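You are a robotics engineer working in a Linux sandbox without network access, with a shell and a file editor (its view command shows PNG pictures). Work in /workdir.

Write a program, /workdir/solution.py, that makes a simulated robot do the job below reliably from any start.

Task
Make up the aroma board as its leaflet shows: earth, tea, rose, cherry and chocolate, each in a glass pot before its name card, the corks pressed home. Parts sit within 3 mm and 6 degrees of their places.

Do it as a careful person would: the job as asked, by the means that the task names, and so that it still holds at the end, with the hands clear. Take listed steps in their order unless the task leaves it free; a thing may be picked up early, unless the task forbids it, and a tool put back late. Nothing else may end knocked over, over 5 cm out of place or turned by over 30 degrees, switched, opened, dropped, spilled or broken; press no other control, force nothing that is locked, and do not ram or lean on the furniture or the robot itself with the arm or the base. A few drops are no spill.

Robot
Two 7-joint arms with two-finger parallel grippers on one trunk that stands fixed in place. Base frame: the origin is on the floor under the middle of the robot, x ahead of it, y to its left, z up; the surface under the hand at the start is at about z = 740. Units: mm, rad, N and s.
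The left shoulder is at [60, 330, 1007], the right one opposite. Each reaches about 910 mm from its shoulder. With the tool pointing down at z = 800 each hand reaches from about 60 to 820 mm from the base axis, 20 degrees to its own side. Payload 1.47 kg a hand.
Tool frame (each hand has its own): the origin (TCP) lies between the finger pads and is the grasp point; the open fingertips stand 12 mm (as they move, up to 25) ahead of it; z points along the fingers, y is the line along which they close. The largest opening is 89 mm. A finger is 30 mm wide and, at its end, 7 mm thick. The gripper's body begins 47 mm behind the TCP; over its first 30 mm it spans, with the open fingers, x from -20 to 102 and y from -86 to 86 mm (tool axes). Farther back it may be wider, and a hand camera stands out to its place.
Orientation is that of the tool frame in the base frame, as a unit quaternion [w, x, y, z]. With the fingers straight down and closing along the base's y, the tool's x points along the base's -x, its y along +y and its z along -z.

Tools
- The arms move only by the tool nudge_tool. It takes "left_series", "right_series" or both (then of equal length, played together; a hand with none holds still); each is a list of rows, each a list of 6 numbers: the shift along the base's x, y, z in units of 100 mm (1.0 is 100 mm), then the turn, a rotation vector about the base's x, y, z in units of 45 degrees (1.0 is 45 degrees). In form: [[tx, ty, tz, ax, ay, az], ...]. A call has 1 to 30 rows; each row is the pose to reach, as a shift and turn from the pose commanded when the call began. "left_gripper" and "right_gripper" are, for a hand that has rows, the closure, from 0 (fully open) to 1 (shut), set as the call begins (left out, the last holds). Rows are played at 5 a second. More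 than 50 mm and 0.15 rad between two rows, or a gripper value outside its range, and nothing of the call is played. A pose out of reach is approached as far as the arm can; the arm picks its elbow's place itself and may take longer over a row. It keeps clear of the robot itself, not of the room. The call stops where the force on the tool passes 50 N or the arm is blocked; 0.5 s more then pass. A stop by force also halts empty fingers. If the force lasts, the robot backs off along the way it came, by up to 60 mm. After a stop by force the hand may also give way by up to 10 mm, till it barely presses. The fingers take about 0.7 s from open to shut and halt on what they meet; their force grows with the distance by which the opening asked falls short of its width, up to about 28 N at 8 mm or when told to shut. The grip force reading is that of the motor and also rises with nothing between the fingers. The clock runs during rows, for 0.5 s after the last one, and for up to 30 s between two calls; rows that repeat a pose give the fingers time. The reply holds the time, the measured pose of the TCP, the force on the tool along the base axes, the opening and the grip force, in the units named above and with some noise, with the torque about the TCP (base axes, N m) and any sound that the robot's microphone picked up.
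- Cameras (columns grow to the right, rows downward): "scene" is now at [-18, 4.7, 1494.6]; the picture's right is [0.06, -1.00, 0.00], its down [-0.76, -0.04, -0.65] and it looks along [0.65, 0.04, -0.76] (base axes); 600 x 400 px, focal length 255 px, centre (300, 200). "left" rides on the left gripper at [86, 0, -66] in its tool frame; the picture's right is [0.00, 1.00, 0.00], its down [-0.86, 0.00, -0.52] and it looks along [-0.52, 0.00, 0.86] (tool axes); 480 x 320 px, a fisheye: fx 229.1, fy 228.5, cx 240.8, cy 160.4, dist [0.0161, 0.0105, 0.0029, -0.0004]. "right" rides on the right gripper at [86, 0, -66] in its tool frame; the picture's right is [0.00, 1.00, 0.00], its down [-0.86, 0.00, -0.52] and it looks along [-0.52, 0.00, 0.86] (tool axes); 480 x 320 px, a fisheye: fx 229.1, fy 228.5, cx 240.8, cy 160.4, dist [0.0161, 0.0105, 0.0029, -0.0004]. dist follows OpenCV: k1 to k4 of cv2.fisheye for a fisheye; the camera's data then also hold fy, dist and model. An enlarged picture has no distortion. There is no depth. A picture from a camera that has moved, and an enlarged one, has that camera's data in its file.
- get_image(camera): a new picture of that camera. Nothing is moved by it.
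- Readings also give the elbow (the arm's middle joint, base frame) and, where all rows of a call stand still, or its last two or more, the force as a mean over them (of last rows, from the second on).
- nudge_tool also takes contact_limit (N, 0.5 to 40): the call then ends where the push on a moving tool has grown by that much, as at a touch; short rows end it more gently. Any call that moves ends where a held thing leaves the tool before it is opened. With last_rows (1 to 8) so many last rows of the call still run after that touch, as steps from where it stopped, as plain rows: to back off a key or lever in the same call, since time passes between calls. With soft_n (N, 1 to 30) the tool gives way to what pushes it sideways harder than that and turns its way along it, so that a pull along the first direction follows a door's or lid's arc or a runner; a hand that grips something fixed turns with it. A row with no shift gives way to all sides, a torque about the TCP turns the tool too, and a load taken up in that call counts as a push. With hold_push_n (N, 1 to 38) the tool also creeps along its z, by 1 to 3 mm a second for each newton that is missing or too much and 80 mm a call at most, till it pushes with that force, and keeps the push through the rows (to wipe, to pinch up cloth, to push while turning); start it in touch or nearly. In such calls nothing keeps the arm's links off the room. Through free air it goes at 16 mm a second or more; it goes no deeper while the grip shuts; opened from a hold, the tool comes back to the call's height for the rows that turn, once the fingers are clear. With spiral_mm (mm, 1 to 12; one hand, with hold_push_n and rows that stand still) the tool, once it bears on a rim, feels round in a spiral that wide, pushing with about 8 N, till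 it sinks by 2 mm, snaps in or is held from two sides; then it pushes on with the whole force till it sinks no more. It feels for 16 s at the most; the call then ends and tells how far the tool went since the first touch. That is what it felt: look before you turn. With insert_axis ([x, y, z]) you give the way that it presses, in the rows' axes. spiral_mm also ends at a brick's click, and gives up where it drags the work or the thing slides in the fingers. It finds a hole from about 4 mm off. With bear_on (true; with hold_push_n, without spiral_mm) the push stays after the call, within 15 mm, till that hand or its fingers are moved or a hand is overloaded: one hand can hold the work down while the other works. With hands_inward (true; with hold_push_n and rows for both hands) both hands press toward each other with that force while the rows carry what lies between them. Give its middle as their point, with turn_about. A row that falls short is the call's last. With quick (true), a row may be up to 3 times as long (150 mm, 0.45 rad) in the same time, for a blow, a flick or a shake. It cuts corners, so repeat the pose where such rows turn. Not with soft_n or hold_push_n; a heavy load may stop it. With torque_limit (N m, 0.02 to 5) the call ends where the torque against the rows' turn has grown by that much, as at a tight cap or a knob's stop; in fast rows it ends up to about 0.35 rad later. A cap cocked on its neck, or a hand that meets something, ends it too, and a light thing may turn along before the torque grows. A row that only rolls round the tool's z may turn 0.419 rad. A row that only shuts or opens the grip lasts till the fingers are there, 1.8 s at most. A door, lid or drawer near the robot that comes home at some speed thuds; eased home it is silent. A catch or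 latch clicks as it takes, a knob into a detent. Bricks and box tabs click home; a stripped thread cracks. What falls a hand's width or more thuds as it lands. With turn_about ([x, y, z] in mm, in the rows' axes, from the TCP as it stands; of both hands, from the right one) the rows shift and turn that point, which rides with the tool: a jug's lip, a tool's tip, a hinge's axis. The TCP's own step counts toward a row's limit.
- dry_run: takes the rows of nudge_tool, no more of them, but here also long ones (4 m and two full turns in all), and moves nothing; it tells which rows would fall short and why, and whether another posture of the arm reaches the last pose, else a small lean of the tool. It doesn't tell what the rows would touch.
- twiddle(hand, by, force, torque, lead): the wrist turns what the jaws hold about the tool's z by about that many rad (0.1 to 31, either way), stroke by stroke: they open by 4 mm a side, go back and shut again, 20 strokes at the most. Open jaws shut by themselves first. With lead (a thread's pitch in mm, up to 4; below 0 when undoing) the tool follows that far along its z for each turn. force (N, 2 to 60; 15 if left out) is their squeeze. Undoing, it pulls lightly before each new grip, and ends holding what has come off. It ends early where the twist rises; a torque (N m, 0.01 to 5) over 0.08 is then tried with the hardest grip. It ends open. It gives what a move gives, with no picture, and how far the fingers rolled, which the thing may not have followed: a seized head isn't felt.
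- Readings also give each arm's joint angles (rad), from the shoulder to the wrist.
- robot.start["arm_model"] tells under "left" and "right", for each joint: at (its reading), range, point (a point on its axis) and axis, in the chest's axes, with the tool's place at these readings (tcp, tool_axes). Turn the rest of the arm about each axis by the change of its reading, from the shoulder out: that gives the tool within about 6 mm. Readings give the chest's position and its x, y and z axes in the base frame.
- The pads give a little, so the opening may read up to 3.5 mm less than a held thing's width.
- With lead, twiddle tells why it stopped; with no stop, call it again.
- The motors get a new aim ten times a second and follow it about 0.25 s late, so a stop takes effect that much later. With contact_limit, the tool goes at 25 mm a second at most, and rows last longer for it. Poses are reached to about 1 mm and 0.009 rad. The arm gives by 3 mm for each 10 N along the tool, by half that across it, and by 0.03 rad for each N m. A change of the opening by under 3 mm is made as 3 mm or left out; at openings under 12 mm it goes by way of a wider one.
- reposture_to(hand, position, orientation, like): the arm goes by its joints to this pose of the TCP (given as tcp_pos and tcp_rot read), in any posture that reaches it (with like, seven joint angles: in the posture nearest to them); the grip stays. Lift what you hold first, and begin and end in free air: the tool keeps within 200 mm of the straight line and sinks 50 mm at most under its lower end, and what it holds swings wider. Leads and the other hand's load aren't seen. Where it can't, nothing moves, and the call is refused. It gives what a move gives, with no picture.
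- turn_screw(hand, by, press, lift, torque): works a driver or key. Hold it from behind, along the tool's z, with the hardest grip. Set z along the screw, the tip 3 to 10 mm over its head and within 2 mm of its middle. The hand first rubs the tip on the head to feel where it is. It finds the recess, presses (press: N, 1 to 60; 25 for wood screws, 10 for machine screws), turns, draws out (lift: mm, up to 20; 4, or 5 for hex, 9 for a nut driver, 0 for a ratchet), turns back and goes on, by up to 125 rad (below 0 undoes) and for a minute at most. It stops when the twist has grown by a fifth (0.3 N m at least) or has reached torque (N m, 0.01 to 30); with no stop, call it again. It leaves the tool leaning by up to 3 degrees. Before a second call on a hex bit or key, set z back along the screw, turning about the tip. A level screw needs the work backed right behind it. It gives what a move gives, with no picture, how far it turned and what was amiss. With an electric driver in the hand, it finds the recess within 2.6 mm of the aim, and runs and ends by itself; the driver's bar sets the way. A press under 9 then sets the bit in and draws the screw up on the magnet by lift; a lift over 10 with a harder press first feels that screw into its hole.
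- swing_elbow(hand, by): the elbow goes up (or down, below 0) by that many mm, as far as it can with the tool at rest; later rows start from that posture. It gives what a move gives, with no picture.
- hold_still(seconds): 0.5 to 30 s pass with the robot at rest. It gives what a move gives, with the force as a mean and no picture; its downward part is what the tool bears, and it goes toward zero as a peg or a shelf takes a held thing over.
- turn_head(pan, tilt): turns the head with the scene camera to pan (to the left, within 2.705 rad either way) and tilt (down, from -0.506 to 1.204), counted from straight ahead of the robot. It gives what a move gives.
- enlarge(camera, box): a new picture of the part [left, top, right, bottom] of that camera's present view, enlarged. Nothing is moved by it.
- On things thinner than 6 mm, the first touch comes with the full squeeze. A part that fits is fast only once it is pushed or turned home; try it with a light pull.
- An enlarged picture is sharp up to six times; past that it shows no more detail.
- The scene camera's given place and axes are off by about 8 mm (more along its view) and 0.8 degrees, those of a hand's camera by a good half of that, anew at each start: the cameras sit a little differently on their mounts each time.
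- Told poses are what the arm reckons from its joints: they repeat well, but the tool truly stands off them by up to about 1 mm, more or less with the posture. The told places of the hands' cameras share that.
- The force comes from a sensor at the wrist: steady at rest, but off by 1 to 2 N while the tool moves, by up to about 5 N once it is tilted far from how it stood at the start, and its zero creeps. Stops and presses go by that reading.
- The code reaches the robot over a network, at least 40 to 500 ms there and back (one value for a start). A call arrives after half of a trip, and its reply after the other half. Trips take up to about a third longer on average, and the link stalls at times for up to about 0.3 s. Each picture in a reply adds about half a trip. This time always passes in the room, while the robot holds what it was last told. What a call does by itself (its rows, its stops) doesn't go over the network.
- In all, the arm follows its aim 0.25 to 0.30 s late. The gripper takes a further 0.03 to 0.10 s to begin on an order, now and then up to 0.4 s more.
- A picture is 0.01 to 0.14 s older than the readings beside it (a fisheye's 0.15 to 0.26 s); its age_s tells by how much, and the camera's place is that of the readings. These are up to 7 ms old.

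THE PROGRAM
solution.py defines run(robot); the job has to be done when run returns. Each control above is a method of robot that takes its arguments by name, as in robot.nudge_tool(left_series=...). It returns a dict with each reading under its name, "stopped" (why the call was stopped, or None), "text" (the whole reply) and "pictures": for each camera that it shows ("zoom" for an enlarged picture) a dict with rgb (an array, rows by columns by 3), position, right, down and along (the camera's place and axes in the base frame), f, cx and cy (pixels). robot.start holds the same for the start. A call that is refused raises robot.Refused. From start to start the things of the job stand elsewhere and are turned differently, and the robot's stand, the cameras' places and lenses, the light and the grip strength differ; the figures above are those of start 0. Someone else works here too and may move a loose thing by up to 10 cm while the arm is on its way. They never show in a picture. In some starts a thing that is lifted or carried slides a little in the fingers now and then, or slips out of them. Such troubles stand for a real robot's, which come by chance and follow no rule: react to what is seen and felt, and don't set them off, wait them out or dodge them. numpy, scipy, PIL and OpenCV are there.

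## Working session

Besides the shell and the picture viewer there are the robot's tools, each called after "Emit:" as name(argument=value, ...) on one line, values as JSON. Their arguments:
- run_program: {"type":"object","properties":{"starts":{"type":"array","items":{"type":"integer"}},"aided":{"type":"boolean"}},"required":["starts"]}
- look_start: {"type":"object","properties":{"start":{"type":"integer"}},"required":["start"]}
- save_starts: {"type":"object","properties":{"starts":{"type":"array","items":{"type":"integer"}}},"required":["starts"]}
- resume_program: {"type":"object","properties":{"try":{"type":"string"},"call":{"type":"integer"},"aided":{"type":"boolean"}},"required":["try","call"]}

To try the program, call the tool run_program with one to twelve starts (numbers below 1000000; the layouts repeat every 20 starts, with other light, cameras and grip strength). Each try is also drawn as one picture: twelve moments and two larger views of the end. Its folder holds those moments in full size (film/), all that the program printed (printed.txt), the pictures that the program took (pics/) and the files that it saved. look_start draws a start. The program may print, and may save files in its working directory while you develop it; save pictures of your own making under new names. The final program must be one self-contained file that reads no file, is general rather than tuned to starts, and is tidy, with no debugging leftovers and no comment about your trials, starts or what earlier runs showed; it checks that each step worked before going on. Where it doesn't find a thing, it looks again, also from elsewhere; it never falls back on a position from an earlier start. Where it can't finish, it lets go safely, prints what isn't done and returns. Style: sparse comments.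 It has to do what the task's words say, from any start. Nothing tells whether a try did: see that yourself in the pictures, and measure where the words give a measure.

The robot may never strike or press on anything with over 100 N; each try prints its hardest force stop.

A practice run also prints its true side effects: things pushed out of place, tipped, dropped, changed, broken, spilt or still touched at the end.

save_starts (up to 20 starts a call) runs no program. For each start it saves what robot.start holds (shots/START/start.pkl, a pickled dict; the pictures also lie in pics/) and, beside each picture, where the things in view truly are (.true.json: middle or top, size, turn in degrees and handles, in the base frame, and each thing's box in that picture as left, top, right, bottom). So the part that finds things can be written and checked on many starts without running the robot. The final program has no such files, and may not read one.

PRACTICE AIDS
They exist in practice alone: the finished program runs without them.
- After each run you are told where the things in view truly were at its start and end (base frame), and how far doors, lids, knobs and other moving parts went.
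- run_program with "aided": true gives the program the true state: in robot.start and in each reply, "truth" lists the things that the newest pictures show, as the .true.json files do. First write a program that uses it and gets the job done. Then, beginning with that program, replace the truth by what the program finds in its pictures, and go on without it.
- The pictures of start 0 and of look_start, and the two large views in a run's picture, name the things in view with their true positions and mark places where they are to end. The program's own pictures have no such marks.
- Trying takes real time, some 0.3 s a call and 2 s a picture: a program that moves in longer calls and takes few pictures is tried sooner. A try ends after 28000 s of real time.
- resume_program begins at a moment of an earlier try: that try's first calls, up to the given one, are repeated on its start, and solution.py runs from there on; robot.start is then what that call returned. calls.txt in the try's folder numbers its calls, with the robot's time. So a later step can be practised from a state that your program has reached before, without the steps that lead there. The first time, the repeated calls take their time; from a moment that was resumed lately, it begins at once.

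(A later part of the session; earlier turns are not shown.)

```bash
cd /workdir && wc -l src/*.py && cat src/a_base.py src/b_vision.py
```

```text
  126 src/a_base.py
  233 src/b_vision.py
  242 src/c_find.py
  193 src/d_arm.py
  208 src/e_plan.py
  525 src/f_job.py
 1527 total
"""Makes up the aroma board: cards, pots, aromas, corks. Units: mm, N, degrees."""
from dataclasses import dataclass, replace
from functools import lru_cache

import cv2
import numpy as np
from scipy.ndimage import maximum_filter, median_filter
from scipy.optimize import linear_sum_assignment
from scipy.spatial.transform import Rotation

NAMES = ('earth', 'tea', 'rose', 'cherry', 'chocolate')  # left to right, as on the leaflet
X, Y, Z = np.eye(3)

# The kit. The board's frame lies on its top, in the middle of the middle recess.
TABLE_Z, MAT_THICKNESS, BOARD_THICKNESS = 740., 10., 27.5
MAT_HALF = np.array([165., 385.])
PITCH, RECESS_RADIUS, SEAT_DEPTH = 72., 24.4, 16.
SLOT_X, SLOT_LENGTH, SLOT_WIDTH = 55., 51.4, 6.2
BOARD_FRONT, BOARD_BACK, BOARD_END = -35.8, 73.8, 185.
HALF = {'card': np.array([2.5, 25., 40.]), 'pot': np.array([23., 23., 26.]),
        'cork': np.array([23.5, 23.5, 12.]), 'aroma': np.array([12.3, 12.3, 11.5])}
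BORDER_INSET, MOUTH_RADIUS, RIM_Z, CAP_THICKNESS, PLUG_LENGTH = 2., 20.6, 25.5, 14., 10.


def unit(v):
    return v / (np.linalg.norm(v, axis=-1, keepdims=True) + 1e-12)


def length(v):
    return np.linalg.norm(v, axis=-1)


def spin(rotvec):
    return Rotation.from_rotvec(rotvec).as_matrix()


def turn(axis, degrees):
    return spin(np.radians(degrees) * np.asarray(axis, float))


def rotvec(R):
    return Rotation.from_matrix(R).as_rotvec()


def angle(a, b):
    return np.degrees(np.arccos(np.clip(unit(a) @ unit(b), -1, 1)))


def swing(a, b):
    """The smallest rotation that takes direction a to direction b."""
    return turn(unit(np.cross(a, b)), angle(a, b))


def lattice(*reaches, step):
    """Points within these reaches of the origin along x, y and z."""
    axes = [np.arange(-(r // step), r // step + 1) * step for r in reaches]
    return np.stack(np.meshgrid(*axes), -1).reshape(-1, 3)


def corners(low, high):
    return np.array([[x, y, z] for x in (low[0], high[0]) for y in (low[1], high[1])
                     for z in (low[2], high[2])], float)


@dataclass
class Pose:
    p: np.ndarray
    R: np.ndarray

    def __matmul__(self, other):
        return Pose(self.p + self.R @ other.p, self.R @ other.R)

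    def inverse(self):
        return Pose(-self.R.T @ self.p, self.R.T)

    def shifted(self, by):
        return Pose(self.p + by, self.R)

    def out(self, points):
        return points @ self.R.T + self.p

    def into(self, points):
        return (points - self.p) @ self.R


@dataclass(eq=False)
class Thing:
    kind: str
    pose: Pose
    name: str = ''
    scale: float = 1.
    support: float = 0.
    quality: float = 0.
    likeness: np.ndarray = None
    rim: np.ndarray = None
    sunk: float = 0.  # how much of its foot is hidden in a slot or holder

    @property
    def p(self):
        return self.pose.p

    @property
    def axis(self):
        return self.pose.R[:, 2]

    @property
    def half(self):
        return HALF[self.kind] * self.scale

    def hull(self):
        if self.kind == 'card':
            return self.pose.out(lattice(1, 1, 1, step=1) * self.half)
        r, _, h = self.half
        return self.pose.out(np.vstack([circle(r, z, 12)[0] for z in (-h, h)]))


def circle(radius, z, count):
    a = np.arange(count) * 2 * np.pi / count
    out = np.c_[np.cos(a), np.sin(a), 0 * a]
    return radius * out + z * Z, np.cross(Z, out)


def segment(a, b, count):
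    a, b = np.array(a, float), np.array(b, float)
    t = (np.arange(count)[:, None] + 1) / (count + 1)
    return a + t * (b - a), np.tile(unit(b - a), (count, 1))


# ---------------------------------------------------------------- pictures

class View:
    """An enlarged picture. mount corrects the told camera: shift, turn and focal length."""

    def __init__(self, picture, mount):
        u, _, vt = np.linalg.svd(np.array([picture['right'], picture['down'], picture['along']], float).T)
        self.told = Pose(np.array(picture['position'], float), u @ vt)
        self.told_f = picture['f']
        self.centre = np.array([picture['cx'], picture['cy']]) - .5
        self.rgb = cv2.GaussianBlur(picture['rgb'].astype(np.float32), (0, 0), .8)
        self.blind = np.zeros(self.rgb.shape[:2], np.uint8)
        gx, gy = (cv2.Sobel(np.log(self.rgb + 25), -1, *d, ksize=1) / 2 for d in ((1, 0), (0, 1)))
        self.tensor = np.dstack([(gx * gx - gy * gy).sum(2), (2 * gx * gy).sum(2), (gx * gx + gy * gy).sum(2)])
        self.noise = max(float(np.sqrt(np.median(self.tensor[..., 2]))), .004)
        self.known_directions = {}
        self.correct(mount)

    def correct(self, mount):
        self.pose = self.told @ Pose(mount[:3], spin(mount[3:6]))
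        self.eye, self.f = self.pose.p, self.told_f * (1 + mount[6])

    def project(self, points):
        q = self.pose.into(points)
        return q[..., :2] / np.maximum(q[..., 2:], 1) * self.f + self.centre

    def sample(self, image, points, outside=0):
        return lookup(image, self.project(points), outside)

    def sees(self, points):
        return lookup(self.blind, self.project(points), 1, cv2.INTER_NEAREST) == 0

    def hide(self, points):
        pixels = np.clip(self.project(points), -5000, 5000).round().astype(np.int32)
        cv2.fillConvexPoly(self.blind, cv2.convexHull(pixels), 1)
        self.known_directions = {}

    def pixel(self, point):
        """The width of a pixel at that point."""
        return np.mean(self.pose.into(point)[..., 2]) / self.f

    def directions(self, slack):
        """Per pixel, the doubled angle of the edges within slack pixels, as a vector of length 0 to 1."""
        slack = round(2 * slack) / 2
        if slack not in self.known_directions:
            t = cv2.GaussianBlur(self.tensor * (1 - self.blind[..., None]), (0, 0), max(slack, .8))
            self.known_directions[slack] = t[..., :2] / (t[..., 2:] + 3 * self.noise ** 2)
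        return self.known_directions[slack]

    def match(self, directions, centres, points, tangents):
        """How well the edges follow an outline, for each of many places of it."""
        q = (self.pose.into(centres)[:, None] + (points @ self.pose.R)[None]).astype(np.float32)
        t = (tangents @ self.pose.R).astype(np.float32)
        uv = q[..., :2] / np.maximum(q[..., 2:], 1)
        dx, dy = t[:, 0] - uv[..., 0] * t[:, 2], t[:, 1] - uv[..., 1] * t[:, 2]
        d = lookup(directions, uv * self.f + self.centre)
        return ((d[..., 0] * (dy * dy - dx * dx) - d[..., 1] * 2 * dx * dy) / (dx * dx + dy * dy + 1e-6)).mean(1)

    def measure(self, points, tangents, half, reach):
        """Finds the edge, or the band of that half width, next to each point of an outline."""
        normals = unit(np.cross(points - self.eye, tangents))
        step = self.pixel(points) / 2
        half = np.where(half > 0, np.maximum(half / step, 2.4), 0)[:, None]
        n = int(max(reach / step, 3))
        m = n + int(half.max()) + 3
        across = points[:, None] + normals[:, None] * (np.arange(-m, m + 1) * step)[None, :, None]
        profile = sum(self.sample(self.rgb, across + tangents[:, None] * k * step) for k in (-4, -2, 0, 2, 4)) / 5
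        slope = length((profile[:, 2:] - profile[:, :-2]) / (profile.mean(1, keepdims=True) + 25))
        s, rows = np.meshgrid(np.arange(-n - 1, n + 2.), np.arange(len(points)))
        sides = [lookup(slope, np.dstack([s + m - 1 + sign * half, rows])) for sign in (-1, 1)]
        response = np.sqrt(sides[0] * sides[1]) / self.noise
        before, here, after = response[:, :-2], response[:, 1:-1], response[:, 2:]
        peaks = here * (here >= before) * (here >= after)
        best = (np.sqrt(peaks) * np.exp(-(s[:, 1:-1] / n) ** 2)).argmax(1)
        a, b, c = (v[rows[:, 0], best] for v in (before, peaks, after))
        offsets = (best - n + np.clip((a - c) / np.minimum(2 * (a - 2 * b + c), -1e-6), -.5, .5)) * step
        seen = self.sees(across[:, [0, m, -1]]).all(1)
        return normals, offsets, np.clip(b / 1.5 - .8, 0, 1) * seen, seen


def lookup(image, pixels, outside=0, how=cv2.INTER_LINEAR):
    flat = np.asarray(pixels, np.float32).reshape(-1, 2)
    padded = np.resize(flat, (-(-len(flat) // 512), 512, 2))
    values = cv2.remap(image, padded, None, how, borderValue=outside)
    return values.reshape(-1, *image.shape[2:])[:len(flat)].reshape(*np.shape(pixels)[:-1], *image.shape[2:])


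# ---------------------------------------------------------------- outlines and their fit

def mat_lines(eye):
    a, b, c, d = corners([*-MAT_HALF, 0], [*MAT_HALF, 0])[::2]
    for ends in ((a, b), (b, d), (d, c), (c, a)):
        yield *segment(*ends, 40), []


def board_lines(eye):
    for k in range(-2, 3):
        points, tangents = circle(RECESS_RADIUS, 0, 24)
        yield points + k * PITCH * Y, tangents, []
        a, b = (np.array([SLOT_X, k * PITCH + side * SLOT_LENGTH / 2, 0]) for side in (-1, 1))
        yield *segment(a, b, 8), [SLOT_WIDTH / 2 * X]
        for end in (a, b):
            yield *segment(end - 2.5 * X, end + 2.5 * X, 2), []
    for x in (BOARD_FRONT, BOARD_BACK):
        yield *segment([x, -BOARD_END, 0], [x, BOARD_END, 0], 24), []
    for y in (-BOARD_END, BOARD_END):
        yield *segment([BOARD_FRONT, y, 0], [BOARD_BACK, y, 0], 10), []


def card_lines(eye):
    t, w, h = HALF['card']
    face, i = np.copysign(t, eye[0]), BORDER_INSET
    facing = abs(unit(eye - face * X)[0])
    for side in (-1, 1):
        if facing > .1:
            yield *segment([face, side * (w - i), -h], [face, side * (w - i), h], 18), [.3 * Y]
        if side * eye[2] > h + 20:
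            yield *segment([-face, -w, side * h], [-face, w, side * h], 12), []
            yield *segment([face, -w, side * h], [face, w, side * h], 8), []
            for y in (-w, w):
                yield *segment([-t, y, side * h], [t, y, side * h], 3), []
        elif facing > .1:
            yield *segment([face, -w, side * h], [face, w, side * h], 12), []


def pot_lines(eye):
    """The gilt band, from the mouth to its outer edge."""
    inner, tangents = circle(MOUTH_RADIUS, RIM_Z, 48)
    outer = circle(MOUTH_RADIUS + 2.55, RIM_Z - .8, 48)[0]
    outer[:, 2] -= 2.9 * (((eye - outer) * outer)[:, :2].sum(1) > 0)
    yield (inner + outer) / 2, tangents, [(outer - inner) / 2]


def cork_lines(eye):
    r, _, h = HALF['cork']
    for z, outward in ((h, 1), (h - CAP_THICKNESS, -1)):
        points, tangents = circle(r - .35, z, 48)
        ray = unit(eye - points)
        shown = (outward * ray[:, 2] > 0) | ((ray * np.cross(tangents, Z)).sum(1) > .12)
        yield points[shown], tangents[shown], []


def aroma_lines(eye):
    R = swing(Z, eye)
    points, tangents = circle(HALF['aroma'][0], 0, 32)
    yield points @ R.T, tangents @ R.T, []


LINES = {'mat': mat_lines, 'board': board_lines, 'card': card_lines, 'pot': pot_lines, 'cork': cork_lines,
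         'aroma': aroma_lines}


def outline(thing, eye):
    """Points on the thing's edges as seen from eye, their tangents, and the half width of bands."""
    eye, parts = thing.pose.into(eye), []
    for points, tangents, section in LINES[thing.kind](eye):
        normals = unit(np.cross(points - eye, tangents))
        half = sum((abs((normals * s).sum(1)) for s in section), np.zeros(len(points)))
        parts.append((points, tangents, half))
    points, tangents, half = (np.concatenate(p) for p in zip(*parts))
    shown = points[:, 2] > (thing.sunk - thing.half[2] if thing.sunk else -np.inf)
    return thing.pose.out(points[shown] * thing.scale), tangents[shown] @ thing.pose.R.T, half[shown]


def robust_step(J, r, weight, width, prior_J, prior_r):
    step = np.zeros(J.shape[1])
    for scale in (4, 2, 1, 1):
        w = weight / (1 + ((r - J @ step) / (width * scale)) ** 2) ** 2 / width ** 2 / 4
        step = np.linalg.solve(J.T @ (J * w[:, None]) + prior_J.T @ prior_J, J.T @ (w * r) + prior_J.T @ prior_r)
    return step


def fit(views, thing, play, reach=3., frame=np.eye(3), prior=None, mount=None):
    """Fits the thing to the edges in the views. play: how far it may shift and turn from prior along
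    frame's axes. The arm's true place varies, so all views but the last may be a little off.
    If mount is given, that correction of the views' camera is fitted too, in place."""
    thing, prior = replace(thing), prior or thing.pose
    lumpy = thing.kind == 'aroma'
    slips = np.zeros((len(views), 3))
    spread = np.r_[play[:3], np.radians(play[3:]), .08 if lumpy else 1e-4,
                   [1e-6] * 7 if mount is None else [8, 8, 12, .015, .015, .015, .003],
                   np.ones(slips.size - 3), [1e-4] * 3]
    prior_J = np.eye(len(spread))
    prior_J[:3, :3] = prior_J[3:6, 3:6] = frame.T
    prior_J /= spread[:, None]
    for share in (1, .7, .45, .3, .2, .2):
        rows = []
        for i, view in enumerate(views):
            points, tangents, half = outline(thing, view.eye - slips[i])
            width = max(.5 * view.pixel(points), .8 if lumpy else .15)
            arm, ray, R = points - thing.p, points - view.eye, view.pose.R
            normals, offsets, weight, seen = view.measure(points + slips[i], tangents, half, max(reach * share, 3 * width))
            J = np.c_[normals, np.cross(arm, normals), (arm * normals).sum(1),
                      -normals @ R, -np.cross(ray, normals) @ R, ((ray @ R) * (normals @ R))[:, :2].sum(1),
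                      np.kron(np.eye(len(views))[i], normals)]
            rows.append((J, offsets, weight, seen, np.full(len(J), width), np.full(len(J), i)))
        J, offsets, weight, seen, width, which = (np.concatenate(v) for v in zip(*rows))
        off = np.r_[prior.p - thing.p, rotvec(prior.R @ thing.pose.R.T), 1 - thing.scale,
                    np.zeros(7) if mount is None else -mount, -slips.ravel()]
        step = robust_step(J, offsets, weight, np.maximum(width, reach * share / 5), prior_J, prior_J @ off)
        thing.pose = Pose(thing.p + step[:3], spin(step[3:6]) @ thing.pose.R)
        thing.scale *= 1 + step[6]
        slips += step[14:].reshape(-1, 3)
        if mount is not None:
            mount += step[7:14]
            for view in views:
                view.correct(mount)
    hits = np.bincount(which, weight * (abs(offsets - J @ step) < 2 * width))
    thing.support = (hits / np.maximum(np.bincount(which, seen), np.minimum(np.bincount(which) / 2, 50))).min()
    return thing


def follows(view, thing):
    """How closely the picture's edges follow the thing's outline, from 0 to 1."""
    points, tangents, _ = outline(thing, view.eye)
    directions = view.directions(max(1, round(.8 / view.pixel(points))))
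    return view.match(directions, thing.p[None], points - thing.p, tangents)[0] / max(view.sees(points).mean(), .75)


def seek(views, thing, shifts, turns, play, frame=np.eye(3)):
    """Fits the thing from those of its shifts and turns that match the last view best."""
    view, starts = views[-1], []
    directions = view.directions(1 / view.pixel(thing.p))
    for R in turns:
        turned = replace(thing, pose=Pose(thing.p, R @ thing.pose.R))
        points, tangents, _ = outline(turned, view.eye)
        scores = view.match(directions, thing.p + shifts, points - thing.p, tangents) - .003 * length(shifts)
        starts.append((scores.max(), replace(turned, pose=turned.pose.shifted(shifts[scores.argmax()]))))
    starts = [thing] + [start for _, start in sorted(starts, key=lambda s: -s[0])[:3]]
    fits = [fit(views, start, play, 2.5, frame) for start in starts]
    return max(fits, key=lambda t: t.support + follows(view, t) - .008 * length(t.p - thing.p))
```

```bash
cd /workdir && cat src/c_find.py
```

```text
# ---------------------------------------------------------------- finding things

# Colours as log red/green, log blue/green and log brightness, all relative to the mat.
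WOOD_TINT, TINT_SPREAD = np.array([.33, -.28, .35]), np.array([.15, .11, .3])
TINTS = {'card': {'earth': [(.46, -.43, -.45)], 'tea': [(-.21, -.57, -.55)], 'rose': [(.51, .08, .04)],
                  'cherry': [(1.5, .05, -.55)], 'chocolate': [(.38, -.15, -1.2)]},
         'aroma': {'earth': [(.37, -.25, -.08)], 'tea': [(.04, -.46, -.2)], 'rose': [(.82, .2, -.6), (.55, .2, .35)],
                   'cherry': [(1.5, .05, -.45), (1.15, .07, -.2)],
                   'chocolate': [(.4, -.1, -.55), (.44, -.28, -1.15), (.44, -.5, -.65)]}}


def grid(low, high, step):
    x, y = np.meshgrid(np.arange(low[0], high[0], step), np.arange(low[1], high[1], step), indexing='ij')
    return np.dstack([x, y, 0 * x])


def find_mat(view):
    """The grey-green patch on the wooden table, or None."""
    step, low = 3, np.array([250, -1000])
    points = grid(low, [950, 1000], step) + (TABLE_Z + MAT_THICKNESS) * Z
    seen, rgb = view.sees(points), view.sample(view.rgb, points) + 1
    if not seen.any():
        return None
    redness = rgb[..., 0] / rgb[..., 2]
    r, g, b = np.moveaxis(rgb / np.median(rgb[seen & (redness >= np.median(redness[seen]))], 0), -1, 0)
    mask = (seen & (r < .82 * g) & (r > .5 * g) & (b > 1.12 * g) & (g > .35) & (g < 1)).astype(np.uint8)
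    mask = cv2.morphologyEx(cv2.medianBlur(mask, 7), cv2.MORPH_CLOSE, np.ones((9, 9), np.uint8))
    blobs = cv2.findContours(mask, cv2.RETR_EXTERNAL, cv2.CHAIN_APPROX_SIMPLE)[0]
    if not blobs:
        return None
    (y, x), size, tilt = cv2.minAreaRect(max(blobs, key=cv2.contourArea))
    if (abs(np.sort(size) * step / 2 - MAT_HALF) > 30).any():
        return None
    start = Pose(np.r_[low + step * np.array([x, y]), points[0, 0, 2]], turn(Z, (45 - tilt) % 90 - 45))
    return fit([view], Thing('mat', start), [20, 20, 10, .01, .01, 3], 15)


@dataclass
class Site:
    mat: Thing
    board: Thing = None

    def beyond_mat(self, points):
        return (abs(self.mat.pose.into(points)[..., :2]) - MAT_HALF).max(-1)

    def beyond_board(self, points):
        x, y, _ = np.moveaxis(self.board.pose.into(points), -1, 0)
        return np.maximum(np.maximum(BOARD_FRONT - x, x - BOARD_BACK), abs(y) - BOARD_END)

    def ground(self, points):
        return (self.board.p[2] - BOARD_THICKNESS * (self.beyond_board(points) > 0)
                - MAT_THICKNESS * (self.beyond_mat(points) > 0))

    def on_mat(self, view, step):
        points = self.mat.pose.out(grid(-MAT_HALF, MAT_HALF, step).reshape(-1, 3))
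        return points[view.sees(points)]

    def white(self, view):
        """The mat's colour in a view, to take the camera's cast and exposure out of other colours."""
        points = self.on_mat(view, 6)
        rgb = view.sample(view.rgb, points[self.beyond_board(points) > 15]) + 1
        if len(rgb) < 30:
            wood = np.exp([WOOD_TINT[0], 0, WOOD_TINT[1]])
            return np.median(view.rgb[view.blind == 0], 0) / (wood / wood.mean() * np.exp(WOOD_TINT[2]))
        redness = rgb[:, 0] / rgb[:, 1]
        return np.median(rgb[redness <= np.median(redness)], 0)


def find_board(view, site):
    centres = site.on_mat(view, 5) + BOARD_THICKNESS * Z
    if not len(centres):
        return None
    directions, best = view.directions(2.5 / view.pixel(site.mat.p)), (0, None)
    for yaw in np.arange(-24, 25, 2):
        R = site.mat.pose.R @ turn(Z, yaw)
        points, tangents, _ = outline(Thing('board', Pose(np.zeros(3), R)), 1000 * Z)
        scores = view.match(directions, centres, points[::3], tangents[::3])
        if scores.max() > best[0]:
            best = scores.max(), Pose(centres[scores.argmax()], R)
    board = best[1] and fit([view], Thing('board', best[1]), [20, 20, 8, .01, .01, 5], 6)
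    return board if board and board.support > .3 else None


def board_near(view, board, within, play=(8, 8, 2, .01, .01, 3)):
    """The board in a view, sought about where it was."""
    centres = board.p + grid([-within] * 2, [within + 1] * 2, 4).reshape(-1, 3)
    directions, best = view.directions(2 / view.pixel(board.p)), (-1, None)
    for yaw in np.arange(-1, 1.1, 10 / within) * within / 8:
        R = turn(Z, yaw) @ board.pose.R
        points, tangents, _ = outline(Thing('board', Pose(np.zeros(3), R)), 1000 * Z)
        scores = view.match(directions, centres, points[::2], tangents[::2])
        if scores.max() > best[0]:
            best = scores.max(), Pose(centres[scores.argmax()], R)
    return fit([view], replace(board, pose=best[1]), play, 6)


def postures(kind, site):
    """The ways in which such a thing may rest."""
    def leaning(tilt, count):
        return [turn(Z, yaw) @ turn(Y, tilt) for yaw in np.arange(count) * 360 / count]
    if kind == 'pot':
        return [np.eye(3)] + leaning(20, 8) + leaning(90, 24)[:12]
    if kind == 'cork':
        return [np.eye(3)] + leaning(20, 8) + leaning(38, 8)
    if kind == 'card':
        return [site.board.pose.R @ turn(Z, yaw) for yaw in range(-30, 31, 10)]
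    return [np.eye(3)]


def resting_height(kind, R):
    upright = abs(R[2, 2])
    if kind == 'card':
        return abs(R[2]) @ HALF[kind]
    return HALF[kind][2] * upright + HALF[kind][0] * np.sqrt(max(1 - upright ** 2, 0)) * (.6 if kind == 'cork' else 1)


def standing(kind, pose, name=''):
    return Thing(kind, pose, name, sunk=SEAT_DEPTH * (kind == 'card' and pose.R[2, 2] > .97))


def candidates(view, site, kind, places, step, count):
    """Fits of the outlines that match best on a grid of places."""
    inside = view.sees(places + site.mat.p[2] * Z)
    if not inside.any():
        return []
    middle = places[inside].mean(0) + site.mat.p[2] * Z
    directions, turns = view.directions(.4 * step / view.pixel(middle)), postures(kind, site)
    ground = places[inside] + site.ground(places[inside])[:, None] * Z
    scores = np.zeros((len(turns), *inside.shape))
    for score, R in zip(scores, turns):
        eye = 1000 * R[:, 2] if kind in ('pot', 'cork') else view.eye - middle
        points, tangents, _ = outline(standing(kind, Pose(np.zeros(3), R)), eye)
        centres = ground + resting_height(kind, R) * Z
        score[inside] = view.match(directions, centres, points[::2], tangents[::2])
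        if kind in ('pot', 'cork'):
            score[inside] *= abs(unit(view.eye - centres) @ R[:, 2]) > .3
    scores[1:] -= .04 * (kind != 'card')
    best, found = scores.max(0), []
    peaks = np.argwhere((best == maximum_filter(best, 2 * int(9 / step) + 1)) & (best > .35))
    for i, j in sorted(peaks, key=lambda ij: -best[tuple(ij)])[:count]:
        R = turns[scores[:, i, j].argmax()]
        start = Pose(places[i, j] + (site.ground(places[i, j]) + resting_height(kind, R)) * Z, R)
        lean = .01 if kind == 'aroma' else 2 if kind == 'card' or R[2, 2] > .99 else 6
        found.append(fit([view], standing(kind, start), [8, 8, 1.5, lean, lean, 10], step + 1))
    return found


def tint(view, points, white):
    rgb = (view.sample(view.rgb, points) + 5) / white
    return np.log(np.stack([rgb[:, 0] / rgb[:, 1], rgb[:, 2] / rgb[:, 1], rgb.mean(1)], 1))


def face_of(thing, eye):
    """Points spread over the side of the thing that shows its colour."""
    spots = np.vstack([circle(r, 0, 16)[0] for r in (.25, .45, .62, .78)])
    if thing.kind == 'aroma':
        return thing.p + thing.half[0] * spots @ swing(Z, eye - thing.p).T
    if thing.kind == 'card':
        return thing.pose.out((spots[:, [2, 0, 1]] + np.sign(thing.pose.into(eye)[0]) * X) * thing.half)
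    return thing.pose.out((spots + Z) * thing.half)


def likeness(tints, kind):
    """For each name, how much of the thing has its colour."""
    return np.array([np.exp(-(((tints[:, None] - TINTS[kind][name]) / TINT_SPREAD) ** 2).sum(2).min(1) / 2).mean()
                     for name in NAMES])


def gilding(view, pot):
    """The share of the rim that is yellower or brighter than what lies on both sides of it."""
    points, tangents, half = outline(pot, view.eye)
    aside = (half + max(.8, 2 * view.pixel(points)))[:, None] * unit(np.cross(points - view.eye, tangents))
    rim, gold = view.sample(view.rgb, points), np.array([[.3, .7, -1], [.2, .8, 0]]).T
    inner, outer = ((rim - view.sample(view.rgb, points + side * aside)) @ gold for side in (-1, 1))
    return (np.minimum(inner, outer).max(1) > 4).mean()


def face_up(view, pot, white):
    """A lying pot's rim fits both ways round; the pale glass shows on which side its body lies."""
    other = replace(pot, pose=pot.pose @ Pose(2 * RIM_Z * Z, turn(X, 180)))
    body = np.vstack([circle(12, z, 8)[0] for z in (-20, -10, 0)])

    def glassiness(p):
        points = p.pose.out(body)
        tints = tint(view, points, white)
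        bare = np.array([np.zeros(3), WOOD_TINT])
        return np.median(length((tints[:, None] - bare) * [1, 1.5, .3]).min(1)) * view.sees(points).mean()
    return max(pot, other, key=glassiness)


def judged(view, thing, white):
    """The thing with its quality, from its edges and its colour."""
    tints = tint(view, face_of(thing, view.eye), white)
    _, blue, bright = np.median(tints, 0)
    corky = blue < -.35 and bright > -.1
    quality, facing = follows(view, thing), unit(view.eye - thing.p) @ thing.axis
    if thing.kind == 'pot':
        lying = thing.axis[2] < .5
        quality = (.7 * quality + .4 * gilding(view, thing) - .1 * lying) * (abs(facing) > .25 and not corky)
        thing = face_up(view, thing, white) if lying else thing
    elif thing.kind == 'cork':
        quality *= 1.1 * (corky and facing > .25)
    else:
        thing.likeness = likeness(tints, thing.kind)
        thing.name = NAMES[thing.likeness.argmax()]
        quality *= min(1, .4 + 2 * thing.likeness.max()) * (1.1 if thing.kind == 'card' else 1)
    return replace(thing, quality=quality)


def covers(view, front, behind):
    """Whether the second thing's place in the picture is already explained by the first."""
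    hull = cv2.convexHull(view.project(front.hull()).astype(np.float32))
    spot = view.project(outline(behind, view.eye)[0].mean(0))
    inside = cv2.pointPolygonTest(hull, tuple(spot.astype(float)), True) * view.pixel(front.p)
    if front.kind == 'pot' and behind.kind != 'pot' and behind.quality > .7:
        return length(front.p - behind.p) < 25
    return inside > (-8 if front.kind == behind.kind == 'pot' else -1)


def find_things(view, site, kinds, middle, half):
    """The things of these kinds in a part of the table, the surest first."""
    step = 4 if view.pixel(middle) > .7 else 3
    places, white = grid(middle[:2] - half, middle[:2] + half, step), site.white(view)
    found = [judged(view, thing, white) for kind in kinds for thing in candidates(view, site, kind, places, step, 20)]
    for thing in found:
        thing.quality -= .15 * (site.beyond_board(thing.p) < 8)
    kept = []
    for thing in sorted(found, key=lambda t: -t.quality - .3 * (t.kind == 'card')):
        if thing.quality > .48 and not any(covers(view, other, thing) for other in kept):
            kept.append(thing)
    return kept


def name_them(things, names):
    """The things that best match these names, one each."""
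    if not things:
        return []
    merit = np.array([[t.quality + t.likeness[NAMES.index(n)] for n in names] for t in things])
    pairs = zip(*linear_sum_assignment(-merit))
    return [replace(things[i], name=names[j]) for i, j in pairs if things[i].likeness[NAMES.index(names[j])] > .08]
```

```bash
cd /workdir && cat src/d_arm.py src/e_plan.py
```

```text
# ---------------------------------------------------------------- the arms

FULL_OPENING = 88.9
CAMERA = Pose(np.array([86., 0, -66]), np.array([[0, 1, 0], [-.854, 0, -.52], [-.52, 0, .854]]).T)
EASY_POSTURE = [-.4, -.1, 0., 1.9, 0., 1.3, 0.]


class Setback(Exception):
    """A step didn't work; it may be tried again."""


def tool_turn(lean, heading):
    """Fingers down and leaning forward, the camera on the far side."""
    return turn(Z, heading) @ turn(Y, -lean) @ np.diag([1., -1, -1])


def heading_of(R):
    ahead = np.cross(Z, R[:, 1])
    return np.degrees(np.arctan2(ahead[1], ahead[0]))


def tip_length(opening):
    """How far the fingertips stand ahead of the tool's origin."""
    return np.sqrt(55 ** 2 - (opening / 2 - 9) ** 2) - 30


def shell(low, high, step):
    axes = [np.linspace(a, b, int(np.ceil((b - a) / step)) + 1) for a, b in zip(low, high)]
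    points = np.stack(np.meshgrid(*axes), -1).reshape(-1, 3)
    return points[((points == low) | (points == high)).any(1)]


def finger(opening, side):
    w, tip = opening / 2, tip_length(opening)
    parts = [shell([-15, w, tip - 12], [15, w + 7, tip], 7.5), shell([-15, w, tip - 42], [15, w + 14, tip - 13], 15)]
    return np.vstack(parts) * [1, side, 1]


@lru_cache(maxsize=200)
def gripper(opening):
    """Points on the gripper, its camera and the wrist, in the tool's frame."""
    w, tip = opening / 2, tip_length(opening)
    links = [shell([-18, -w - out, tip - back], [18, w + out, tip - back], 14) for out, back in ((31, 60), (46, 75))]
    body = [shell([-23, -50, -47], [33, 50, -47], 14), shell([-55, -50, -85], [70, 50, -85], 18),
            shell([70, -25, -100], [102, 25, -58], 17), *(circle(55, z, 12)[0] for z in (-130, -180, -240))]
    return np.vstack([finger(opening, -1), finger(opening, 1), *links, *body])


def between(a, b, step, turn_step=.12):
    """Poses from a (left out) to b in even steps."""
    w = rotvec(b.R @ a.R.T)
    count = max(1, int(np.ceil(max(length(b.p - a.p) / step, length(w) / turn_step))))
    return [Pose(a.p + (b.p - a.p) * k, spin(w * k) @ a.R) for k in np.arange(1, count + 1) / count]


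def along(poses, step, turn_step=.12):
    return [p for a, b in zip(poses, poses[1:]) for p in between(a, b, step, turn_step)]


class Hand:
    def __init__(self, robot, side):
        self.robot, self.side, self.sign = robot, side, 1 if side == 'left' else -1
        self.shoulder = np.array(robot.start['chest position']) + [60, 330 * self.sign, 0]
        self.home = Pose(np.array([520., 520 * self.sign, 1060]), tool_turn(5, 20 * self.sign))
        self.mount = np.zeros(7)
        self.load, self.snapped = None, False
        self.note(robot.start)
        self.aim = self.pose

    def note(self, reply):
        w, x, y, z = reply[self.side + '_tcp_rot']
        self.pose = Pose(np.array(reply[self.side + '_tcp_pos']), Rotation.from_quat([x, y, z, w]).as_matrix())
        self.force = np.array(reply[self.side + '_wrist_force'])
        self.opening = reply[self.side + '_gripper_width']
        self.squeeze = reply[self.side + '_grasp_force']
        self.joints = np.array(reply[self.side + '_joint angles'])
        self.snapped |= 'snap' in str(reply.get('heard', ''))

    def strain(self, tool):
        """A cost that grows as a pose nears the ends of the arm's reach; infinite beyond them."""
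        wrist = tool.p - 247 * tool.R[:, 2]
        v, out = wrist - self.shoulder, tool.p - self.shoulder
        ahead = v @ tool.R[:, 2]
        reach = np.hypot(ahead, length(v - ahead * tool.R[:, 2]) - 76)
        twist = (heading_of(tool.R) - np.degrees(np.arctan2(out[1], out[0])) + 180) % 360 - 180
        near_trunk = np.hypot(wrist[0], max(abs(wrist[1]) - 250, 0)) < 190
        if not 230 < reach < 634 or abs(twist) > 115 or near_trunk or tool.p[1] * self.sign < -330:
            return np.inf
        return ((reach - 450) / 150) ** 4 + (twist / 70) ** 2

    def twisted(self):
        return (abs(self.joints[[0, 2, 4, 6]]) > [1.7, 1.9, 2.2, 2.6]).any()

    def series(self, poses):
        rows = [np.r_[(p.p - self.aim.p) / 100, rotvec(p.R @ self.aim.R.T) / (np.pi / 4)].tolist() for p in poses]
        return {self.side + '_series': rows}

    def reaches(self, waypoints):
        reply = self.robot.dry_run(**self.series(along([self.aim, *waypoints], 80, .3)[-30:]))
        return 'every row is in reach' in reply

    def play(self, poses, opening=None, **options):
        """Plays rows and keeps track of the commanded pose. Returns why it stopped, or None."""
        if opening is not None:
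            options[self.side + '_gripper'] = float(np.clip(1 - opening / FULL_OPENING, 0, 1))
        for i in range(0, len(poses), 30):
            rows = poses[i:i + 30]
            reply = self.robot.nudge_tool(**self.series(rows), **options)
            self.note(reply)
            if reply['stopped']:
                line = along([self.aim, *rows], .3, .005)
                on_line = min(line, key=lambda p: length(p.p - self.pose.p))
                self.aim = on_line if "row's line" in reply['stopped'] else self.pose
                return reply['stopped']
            self.aim = rows[-1]
        return None

    def arrived(self):
        return length(self.pose.p - self.aim.p) < 4 and length(rotvec(self.pose.R @ self.aim.R.T)) < .04

    def move(self, goal, opening=None, wary=False):
        """A straight move through free air, which has to arrive. A wary one is slow and stops at a touch."""
        rows = between(self.aim, goal, 6 if wary else 24 if self.load else 36)
        stopped = self.play(rows + rows[-1:], opening, **({'contact_limit': 4} if wary else {}))
        if stopped or not self.arrived():
            raise Setback(stopped.split(';')[0] if stopped else f'the {self.side} hand fell short')

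    def settle(self, goal):
        """Moves to goal and takes out what the motors leave over."""
        self.move(goal, wary=length(goal.p - self.aim.p) > 5)
        for _ in range(2):
            error = (goal.p - self.pose.p) * [1, 1, 0]
            if length(error) > .75:
                self.move(self.aim.shifted(.7 * error))

    def rise(self, height):
        """Goes straight up to that height, as far as the arm can."""
        if height > self.aim.p[2] + 2:
            rows = between(self.aim, self.aim.shifted((height - self.aim.p[2]) * Z), 30)
            self.play(rows + rows[-1:])
        if not self.arrived():
            self.aim = self.pose

    def feel(self, by, limit=3.):
        """Moves slowly until something is touched. Returns whether it was."""
        stopped = self.play(between(self.aim, self.aim.shifted(by), 4), contact_limit=limit)
        if stopped and 'force' not in stopped:
            raise Setback(stopped.split(';')[0])
        return bool(stopped)

    def set_opening(self, opening):
        self.play([self.aim] * 3, opening)

    def grip(self, width):
        """Closes in small steps, just until the fingers hold."""
        for opening in np.arange(width - 3, width - 14, -3.2):
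            self.set_opening(opening)
            if self.opening > opening + 1.2 and self.squeeze > 8:
                break

    def holds(self):
        return self.opening > 12 and self.squeeze > 5

    def let_go(self, wider, up):
        self.load = None
        self.set_opening(self.opening + wider)
        self.move(self.aim.shifted(up * Z))

    def reposture(self, pose):
        x, y, z, w = Rotation.from_matrix(pose.R).as_quat().tolist()
        try:
            self.note(self.robot.reposture_to(hand=self.side, position=pose.p.tolist(), orientation=[w, x, y, z],
                                              like=EASY_POSTURE))
        except self.robot.Refused:
            return False
        self.aim = pose if length(self.pose.p - pose.p) < 3 else self.pose
        return self.aim is pose

    def look(self, at, half=120):
        """An enlarged picture about a point, with the fingers masked."""
        ray = (self.pose @ CAMERA).into(at)
        pixel = 229 * np.radians(angle(ray, Z)) * unit(ray[:2]) + [240, 160]
        u, v = np.clip(pixel, half, np.array([480, 320]) - half).astype(int).tolist()
        picture = self.robot.enlarge(camera=self.side, box=[u - half, v - half, u + half, v + half])
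        view = View(picture['pictures']['zoom'], self.mount)
        for side in (-1, 1):
            view.hide(self.pose.out(finger(self.opening + 2 * bool(self.load), side) * [1.15, 1, 1] + Z))
        return view

    def held(self):
        return replace(self.load, pose=self.pose @ self.load.pose)


# ---------------------------------------------------------------- planning

# Per kind: the grip's height on the thing's axis, its distances from the fingertips, the tool's leans
# against the thing, and the lean that serves best.
GRIPS = {'card': (38, (23,), (25, 30, 35, 40), 30),
         'pot': (25, (23,), (-45, -35, -20, -5, 5, 15, 25, 35, 45), 18),
         'cork': (1.5, (0,), (-30, -15, 0, 10, 20, 30, 38), 12),
         'aroma': (0, (6, 4, 2.5), (0, 10, 20, 30), 10)}
HEADINGS = np.arange(-180, 180, 15)
SEAT_HEIGHT = {'card': 40., 'pot': 26., 'aroma': 16., 'cork': 54.}
RIM_OVER_AROMA = 36.


def seat_of(board, kind, index):
    return board.pose @ Pose(np.array([SLOT_X * (kind == 'card'), (2 - index) * PITCH, SEAT_HEIGHT[kind] - SEAT_DEPTH]),
                             np.eye(3))


class Room:
    """Distances to what stands on the table. Nothing there overhangs, so straight up is always free."""

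    def __init__(self, site, things):
        self.site, self.posts = site, []
        for t in things:
            if t.kind != 'card':
                long, radius = t.axis * t.half[2] * (t.kind != 'aroma'), t.half[0] + (t.kind == 'aroma')
            elif t.axis[2] > .5:
                long, radius = t.pose.R[:, 1] * t.half[1], 3 + t.half[2] * length(t.axis[:2])
            else:
                long, radius = t.axis * (t.half[2] - 14), t.half[1] + 3
            self.posts.append((t.p[:2], long[:2], radius, t.hull()[:, 2].max()))

    def aside(self, points):
        """For each thing, how far the points lie beside it, and its height."""
        for middle, long, radius, height in self.posts:
            v = points[:, :2] - middle
            yield length(v - np.clip(v @ long / (long @ long + 1e-6), -1, 1)[:, None] * long) - radius, height

    def leaflet(self, points):
        """How far the points lie before the leaflet, which leans back behind the mat, and beside it."""
        x, y, z = self.site.mat.pose.into(points).T
        return MAT_HALF[0] + 20 + .2 * z - x, abs(y) - 220

    def clearance(self, points):
        site, top, z = self.site, self.site.board.p[2], points[:, 2]
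        gaps = [z - top + BOARD_THICKNESS + MAT_THICKNESS, np.maximum(*self.leaflet(points)),
                np.maximum(site.beyond_mat(points), z - top + BOARD_THICKNESS),
                np.maximum(site.beyond_board(points), z - top)]
        low = points[z < top + 100]
        gaps += [np.maximum(aside, low[:, 2] - height) for aside, height in self.aside(low)]
        return min(gap.min(initial=30) for gap in gaps)

    def rise(self, points, margin):
        """How far the points have to go up to keep that margin."""
        site = self.site
        floor = (site.board.p[2] - BOARD_THICKNESS * (site.beyond_board(points) > margin)
                 - MAT_THICKNESS * (site.beyond_mat(points) > margin))
        for aside, height in self.aside(points):
            floor = np.maximum(floor, height * (aside < margin))
        before, beside = self.leaflet(points)
        return max((floor + margin - points[:, 2]).max(), (5 * (margin - before[beside < margin])).max(initial=0))


@dataclass
class Plan:
    cost: float
    hand: Hand
    pick: Pose
    grip: Pose
    width: float
    opening: float
    put: Pose = None
    aside: bool = False


def settled(thing):
    """The thing with a tidy frame: upright if it nearly is, else with its y axis level."""
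    tilt, (x, y, _) = angle(thing.axis, Z), thing.axis
    if thing.kind == 'card':
        R = thing.pose.R @ turn(Z, 180 * (thing.pose.R[0, 0] < 0))
    elif thing.kind == 'aroma' or tilt < 5:
        R = np.eye(3)
    else:
        R = turn(Z, np.degrees(np.arctan2(y, x))) @ turn(Y, tilt)
    return replace(thing, pose=Pose(thing.p, R))


def settled_in_place(thing):
    thing.pose = settled(thing).pose
    return thing


def width_along(thing, direction):
    if thing.rim is None:
        return 2 * thing.half[1]
    return np.ptp(thing.rim @ direction)


def way_out(tool):
    """Upward, in the plane between the fingers."""
    return unit(Z - tool.R[2, 1] * tool.R[:, 1])


def crowding(gap):
    return np.inf if gap < 1.2 else (max(6 - gap, 0) / 2) ** 2


def grasps(thing, hand, room, keep=None):
    """The best way to take the thing for each lean of the tool. keep: a turn of the tool to stay near."""
    height, depths, leans, best_lean = GRIPS[thing.kind]
    found = []
    for lean in leans:
        options = []
        for heading in (0,) if thing.kind == 'card' else HEADINGS:
            R = thing.pose.R @ tool_turn(lean, heading)
            if R[2, 2] > -.53 or abs(R[2, 1]) > .45:
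                continue
            width = width_along(thing, R[:, 1])
            cost = ((lean - best_lean) / 20) ** 2 + (heading_of(R) / 120) ** 2 + (R[2, 1] / .2) ** 2
            cost += (width - 2 * thing.half[1]) / 3 + (0 if keep is None else length(rotvec(R @ keep.T)) * 2)
            for i, depth in enumerate(depths):
                in_tool = np.array([-min(lean / 3, 6) * (thing.kind == 'aroma'), 0, tip_length(width) - depth])
                pick = Pose(thing.pose.out(height * Z) - R @ in_tool, R)
                options.append((cost + hand.strain(pick) + i, pick, heading, width))
        best = None
        for cost, pick, heading, width in sorted(options, key=lambda o: o[0]):
            if cost >= (best.cost if best else np.inf):
                break
            for extra, margin in ((0, 14), (1.5, 8)):
                points = np.vstack([gripper(width), gripper(width + margin)])
                total = cost + extra + crowding(room.clearance(pick.out(points)))
                if total < (best.cost if best else np.inf):
                    grip = pick.inverse() @ thing.pose @ Pose(np.zeros(3), turn(Z, heading))
                    best = Plan(total, hand, pick, grip, width, width + margin)
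        if best:
            found.append(best)
    return found


def putting(kind, seat, hand, grip, width, room, lift=0.):
    """The cost and the tool's pose to bring a thing, held like that, to a seat."""
    best, points = (np.inf, None), gripper(width + 8)
    for heading in (0,) if kind == 'card' else HEADINGS:
        tool = seat @ Pose(np.zeros(3), turn(Z, heading)) @ grip.inverse()
        cost = hand.strain(tool) + (heading / 60) ** 2
        if cost < best[0]:
            cost += crowding(room.clearance(tool.out(points) + lift * Z))
            best = min(best, (cost, tool), key=lambda o: o[0])
    return best


def best_plan(kind, ways, seat, room, aside=False):
    """The cheapest of these ways to take a thing that also gets it to the seat, or None."""
    best = None
    for way in sorted(ways, key=lambda w: w.cost):
        if best and way.cost > best.cost:
            break
        if aside or way.grip.R[0, 2] > -.1:
            lift = RIM_OVER_AROMA + 20 if kind == 'aroma' and not aside else 0
            cost, put = putting(kind, seat, way.hand, way.grip, way.width, room, lift)
            if way.cost + cost < (best.cost if best else np.inf):
                best = replace(way, cost=way.cost + cost, put=put, aside=aside)
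    return best


def vantage(hand, at, room, distance=225., lean=28., heading=0., normal=None):
    """The cost and the tool's pose for a look at a point, or at a face with that normal, from above."""
    options = []
    for a in (5, 15, 25, 35, 45, 55, 62):
        for b in HEADINGS:
            R = tool_turn(a, b)
            ray = R @ turn(Y, 8) @ CAMERA.R[:, 2]
            tool = Pose(at - distance * ray - R @ CAMERA.p, R)
            cost = hand.strain(tool) + ((a - lean) / 12) ** 2 + ((b - heading) / 40) ** 2
            options.append((cost + (0 if normal is None else 100 * max(.42 - abs(ray @ normal), 0)), tool))
    points = gripper(FULL_OPENING)
    for cost, tool in sorted(options, key=lambda o: o[0]):
        if cost < np.inf and room.clearance(tool.out(points)) > 14:
            return cost, tool
    return np.inf, None


def route(hand, goal, room, opening):
    """Waypoints to goal that keep the gripper and its load clear. A load goes round the board rather
    than high over it, so that it can't fall far."""
    start, board = hand.aim, room.site.board.pose
    points = np.vstack([gripper(round(hand.opening)), gripper(round(opening))])
    points = points[(points @ start.R[2] < 140) | (points @ goal.R[2] < 140)]
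    detours = [[]]
    if hand.load:
        points = np.vstack([points, hand.load.hull() - 6 * start.R[2]])
        for lane in (BOARD_FRONT - 55, BOARD_BACK + 28):
            a, b = (board.out(board.into(pose.p) * Y + lane * X) for pose in (start, goal))
            detours += [[a], [b], [a, b]]
    options = []
    for detour in detours:
        places = np.array([start.p, *detour, goal.p]) * [1, 1, 0]
        covered = np.cumsum(np.r_[0, length(np.diff(places, axis=0)) + 1e-3])
        poses = [Pose(p, spin(rotvec(goal.R @ start.R.T) * s / covered[-1]) @ start.R) for p, s in zip(places, covered)]
        z = max(room.rise(np.vstack([pose.out(points) for pose in [poses[0], *along(poses, 15)]]), 11),
                min(start.p[2], goal.p[2]))
        if all(hand.strain(pose.shifted(z * Z)) < np.inf for pose in poses[1:-1]):
            options.append((z + .08 * covered[-1] + 3 * len(detour), z, poses))
    _, z, poses = min(options, key=lambda o: o[0])
    path = [pose.shifted(z * Z) for pose in poses]
    return path[int(z < start.p[2] + 2):len(path) - int(z < goal.p[2] + 2)] + [goal]
```

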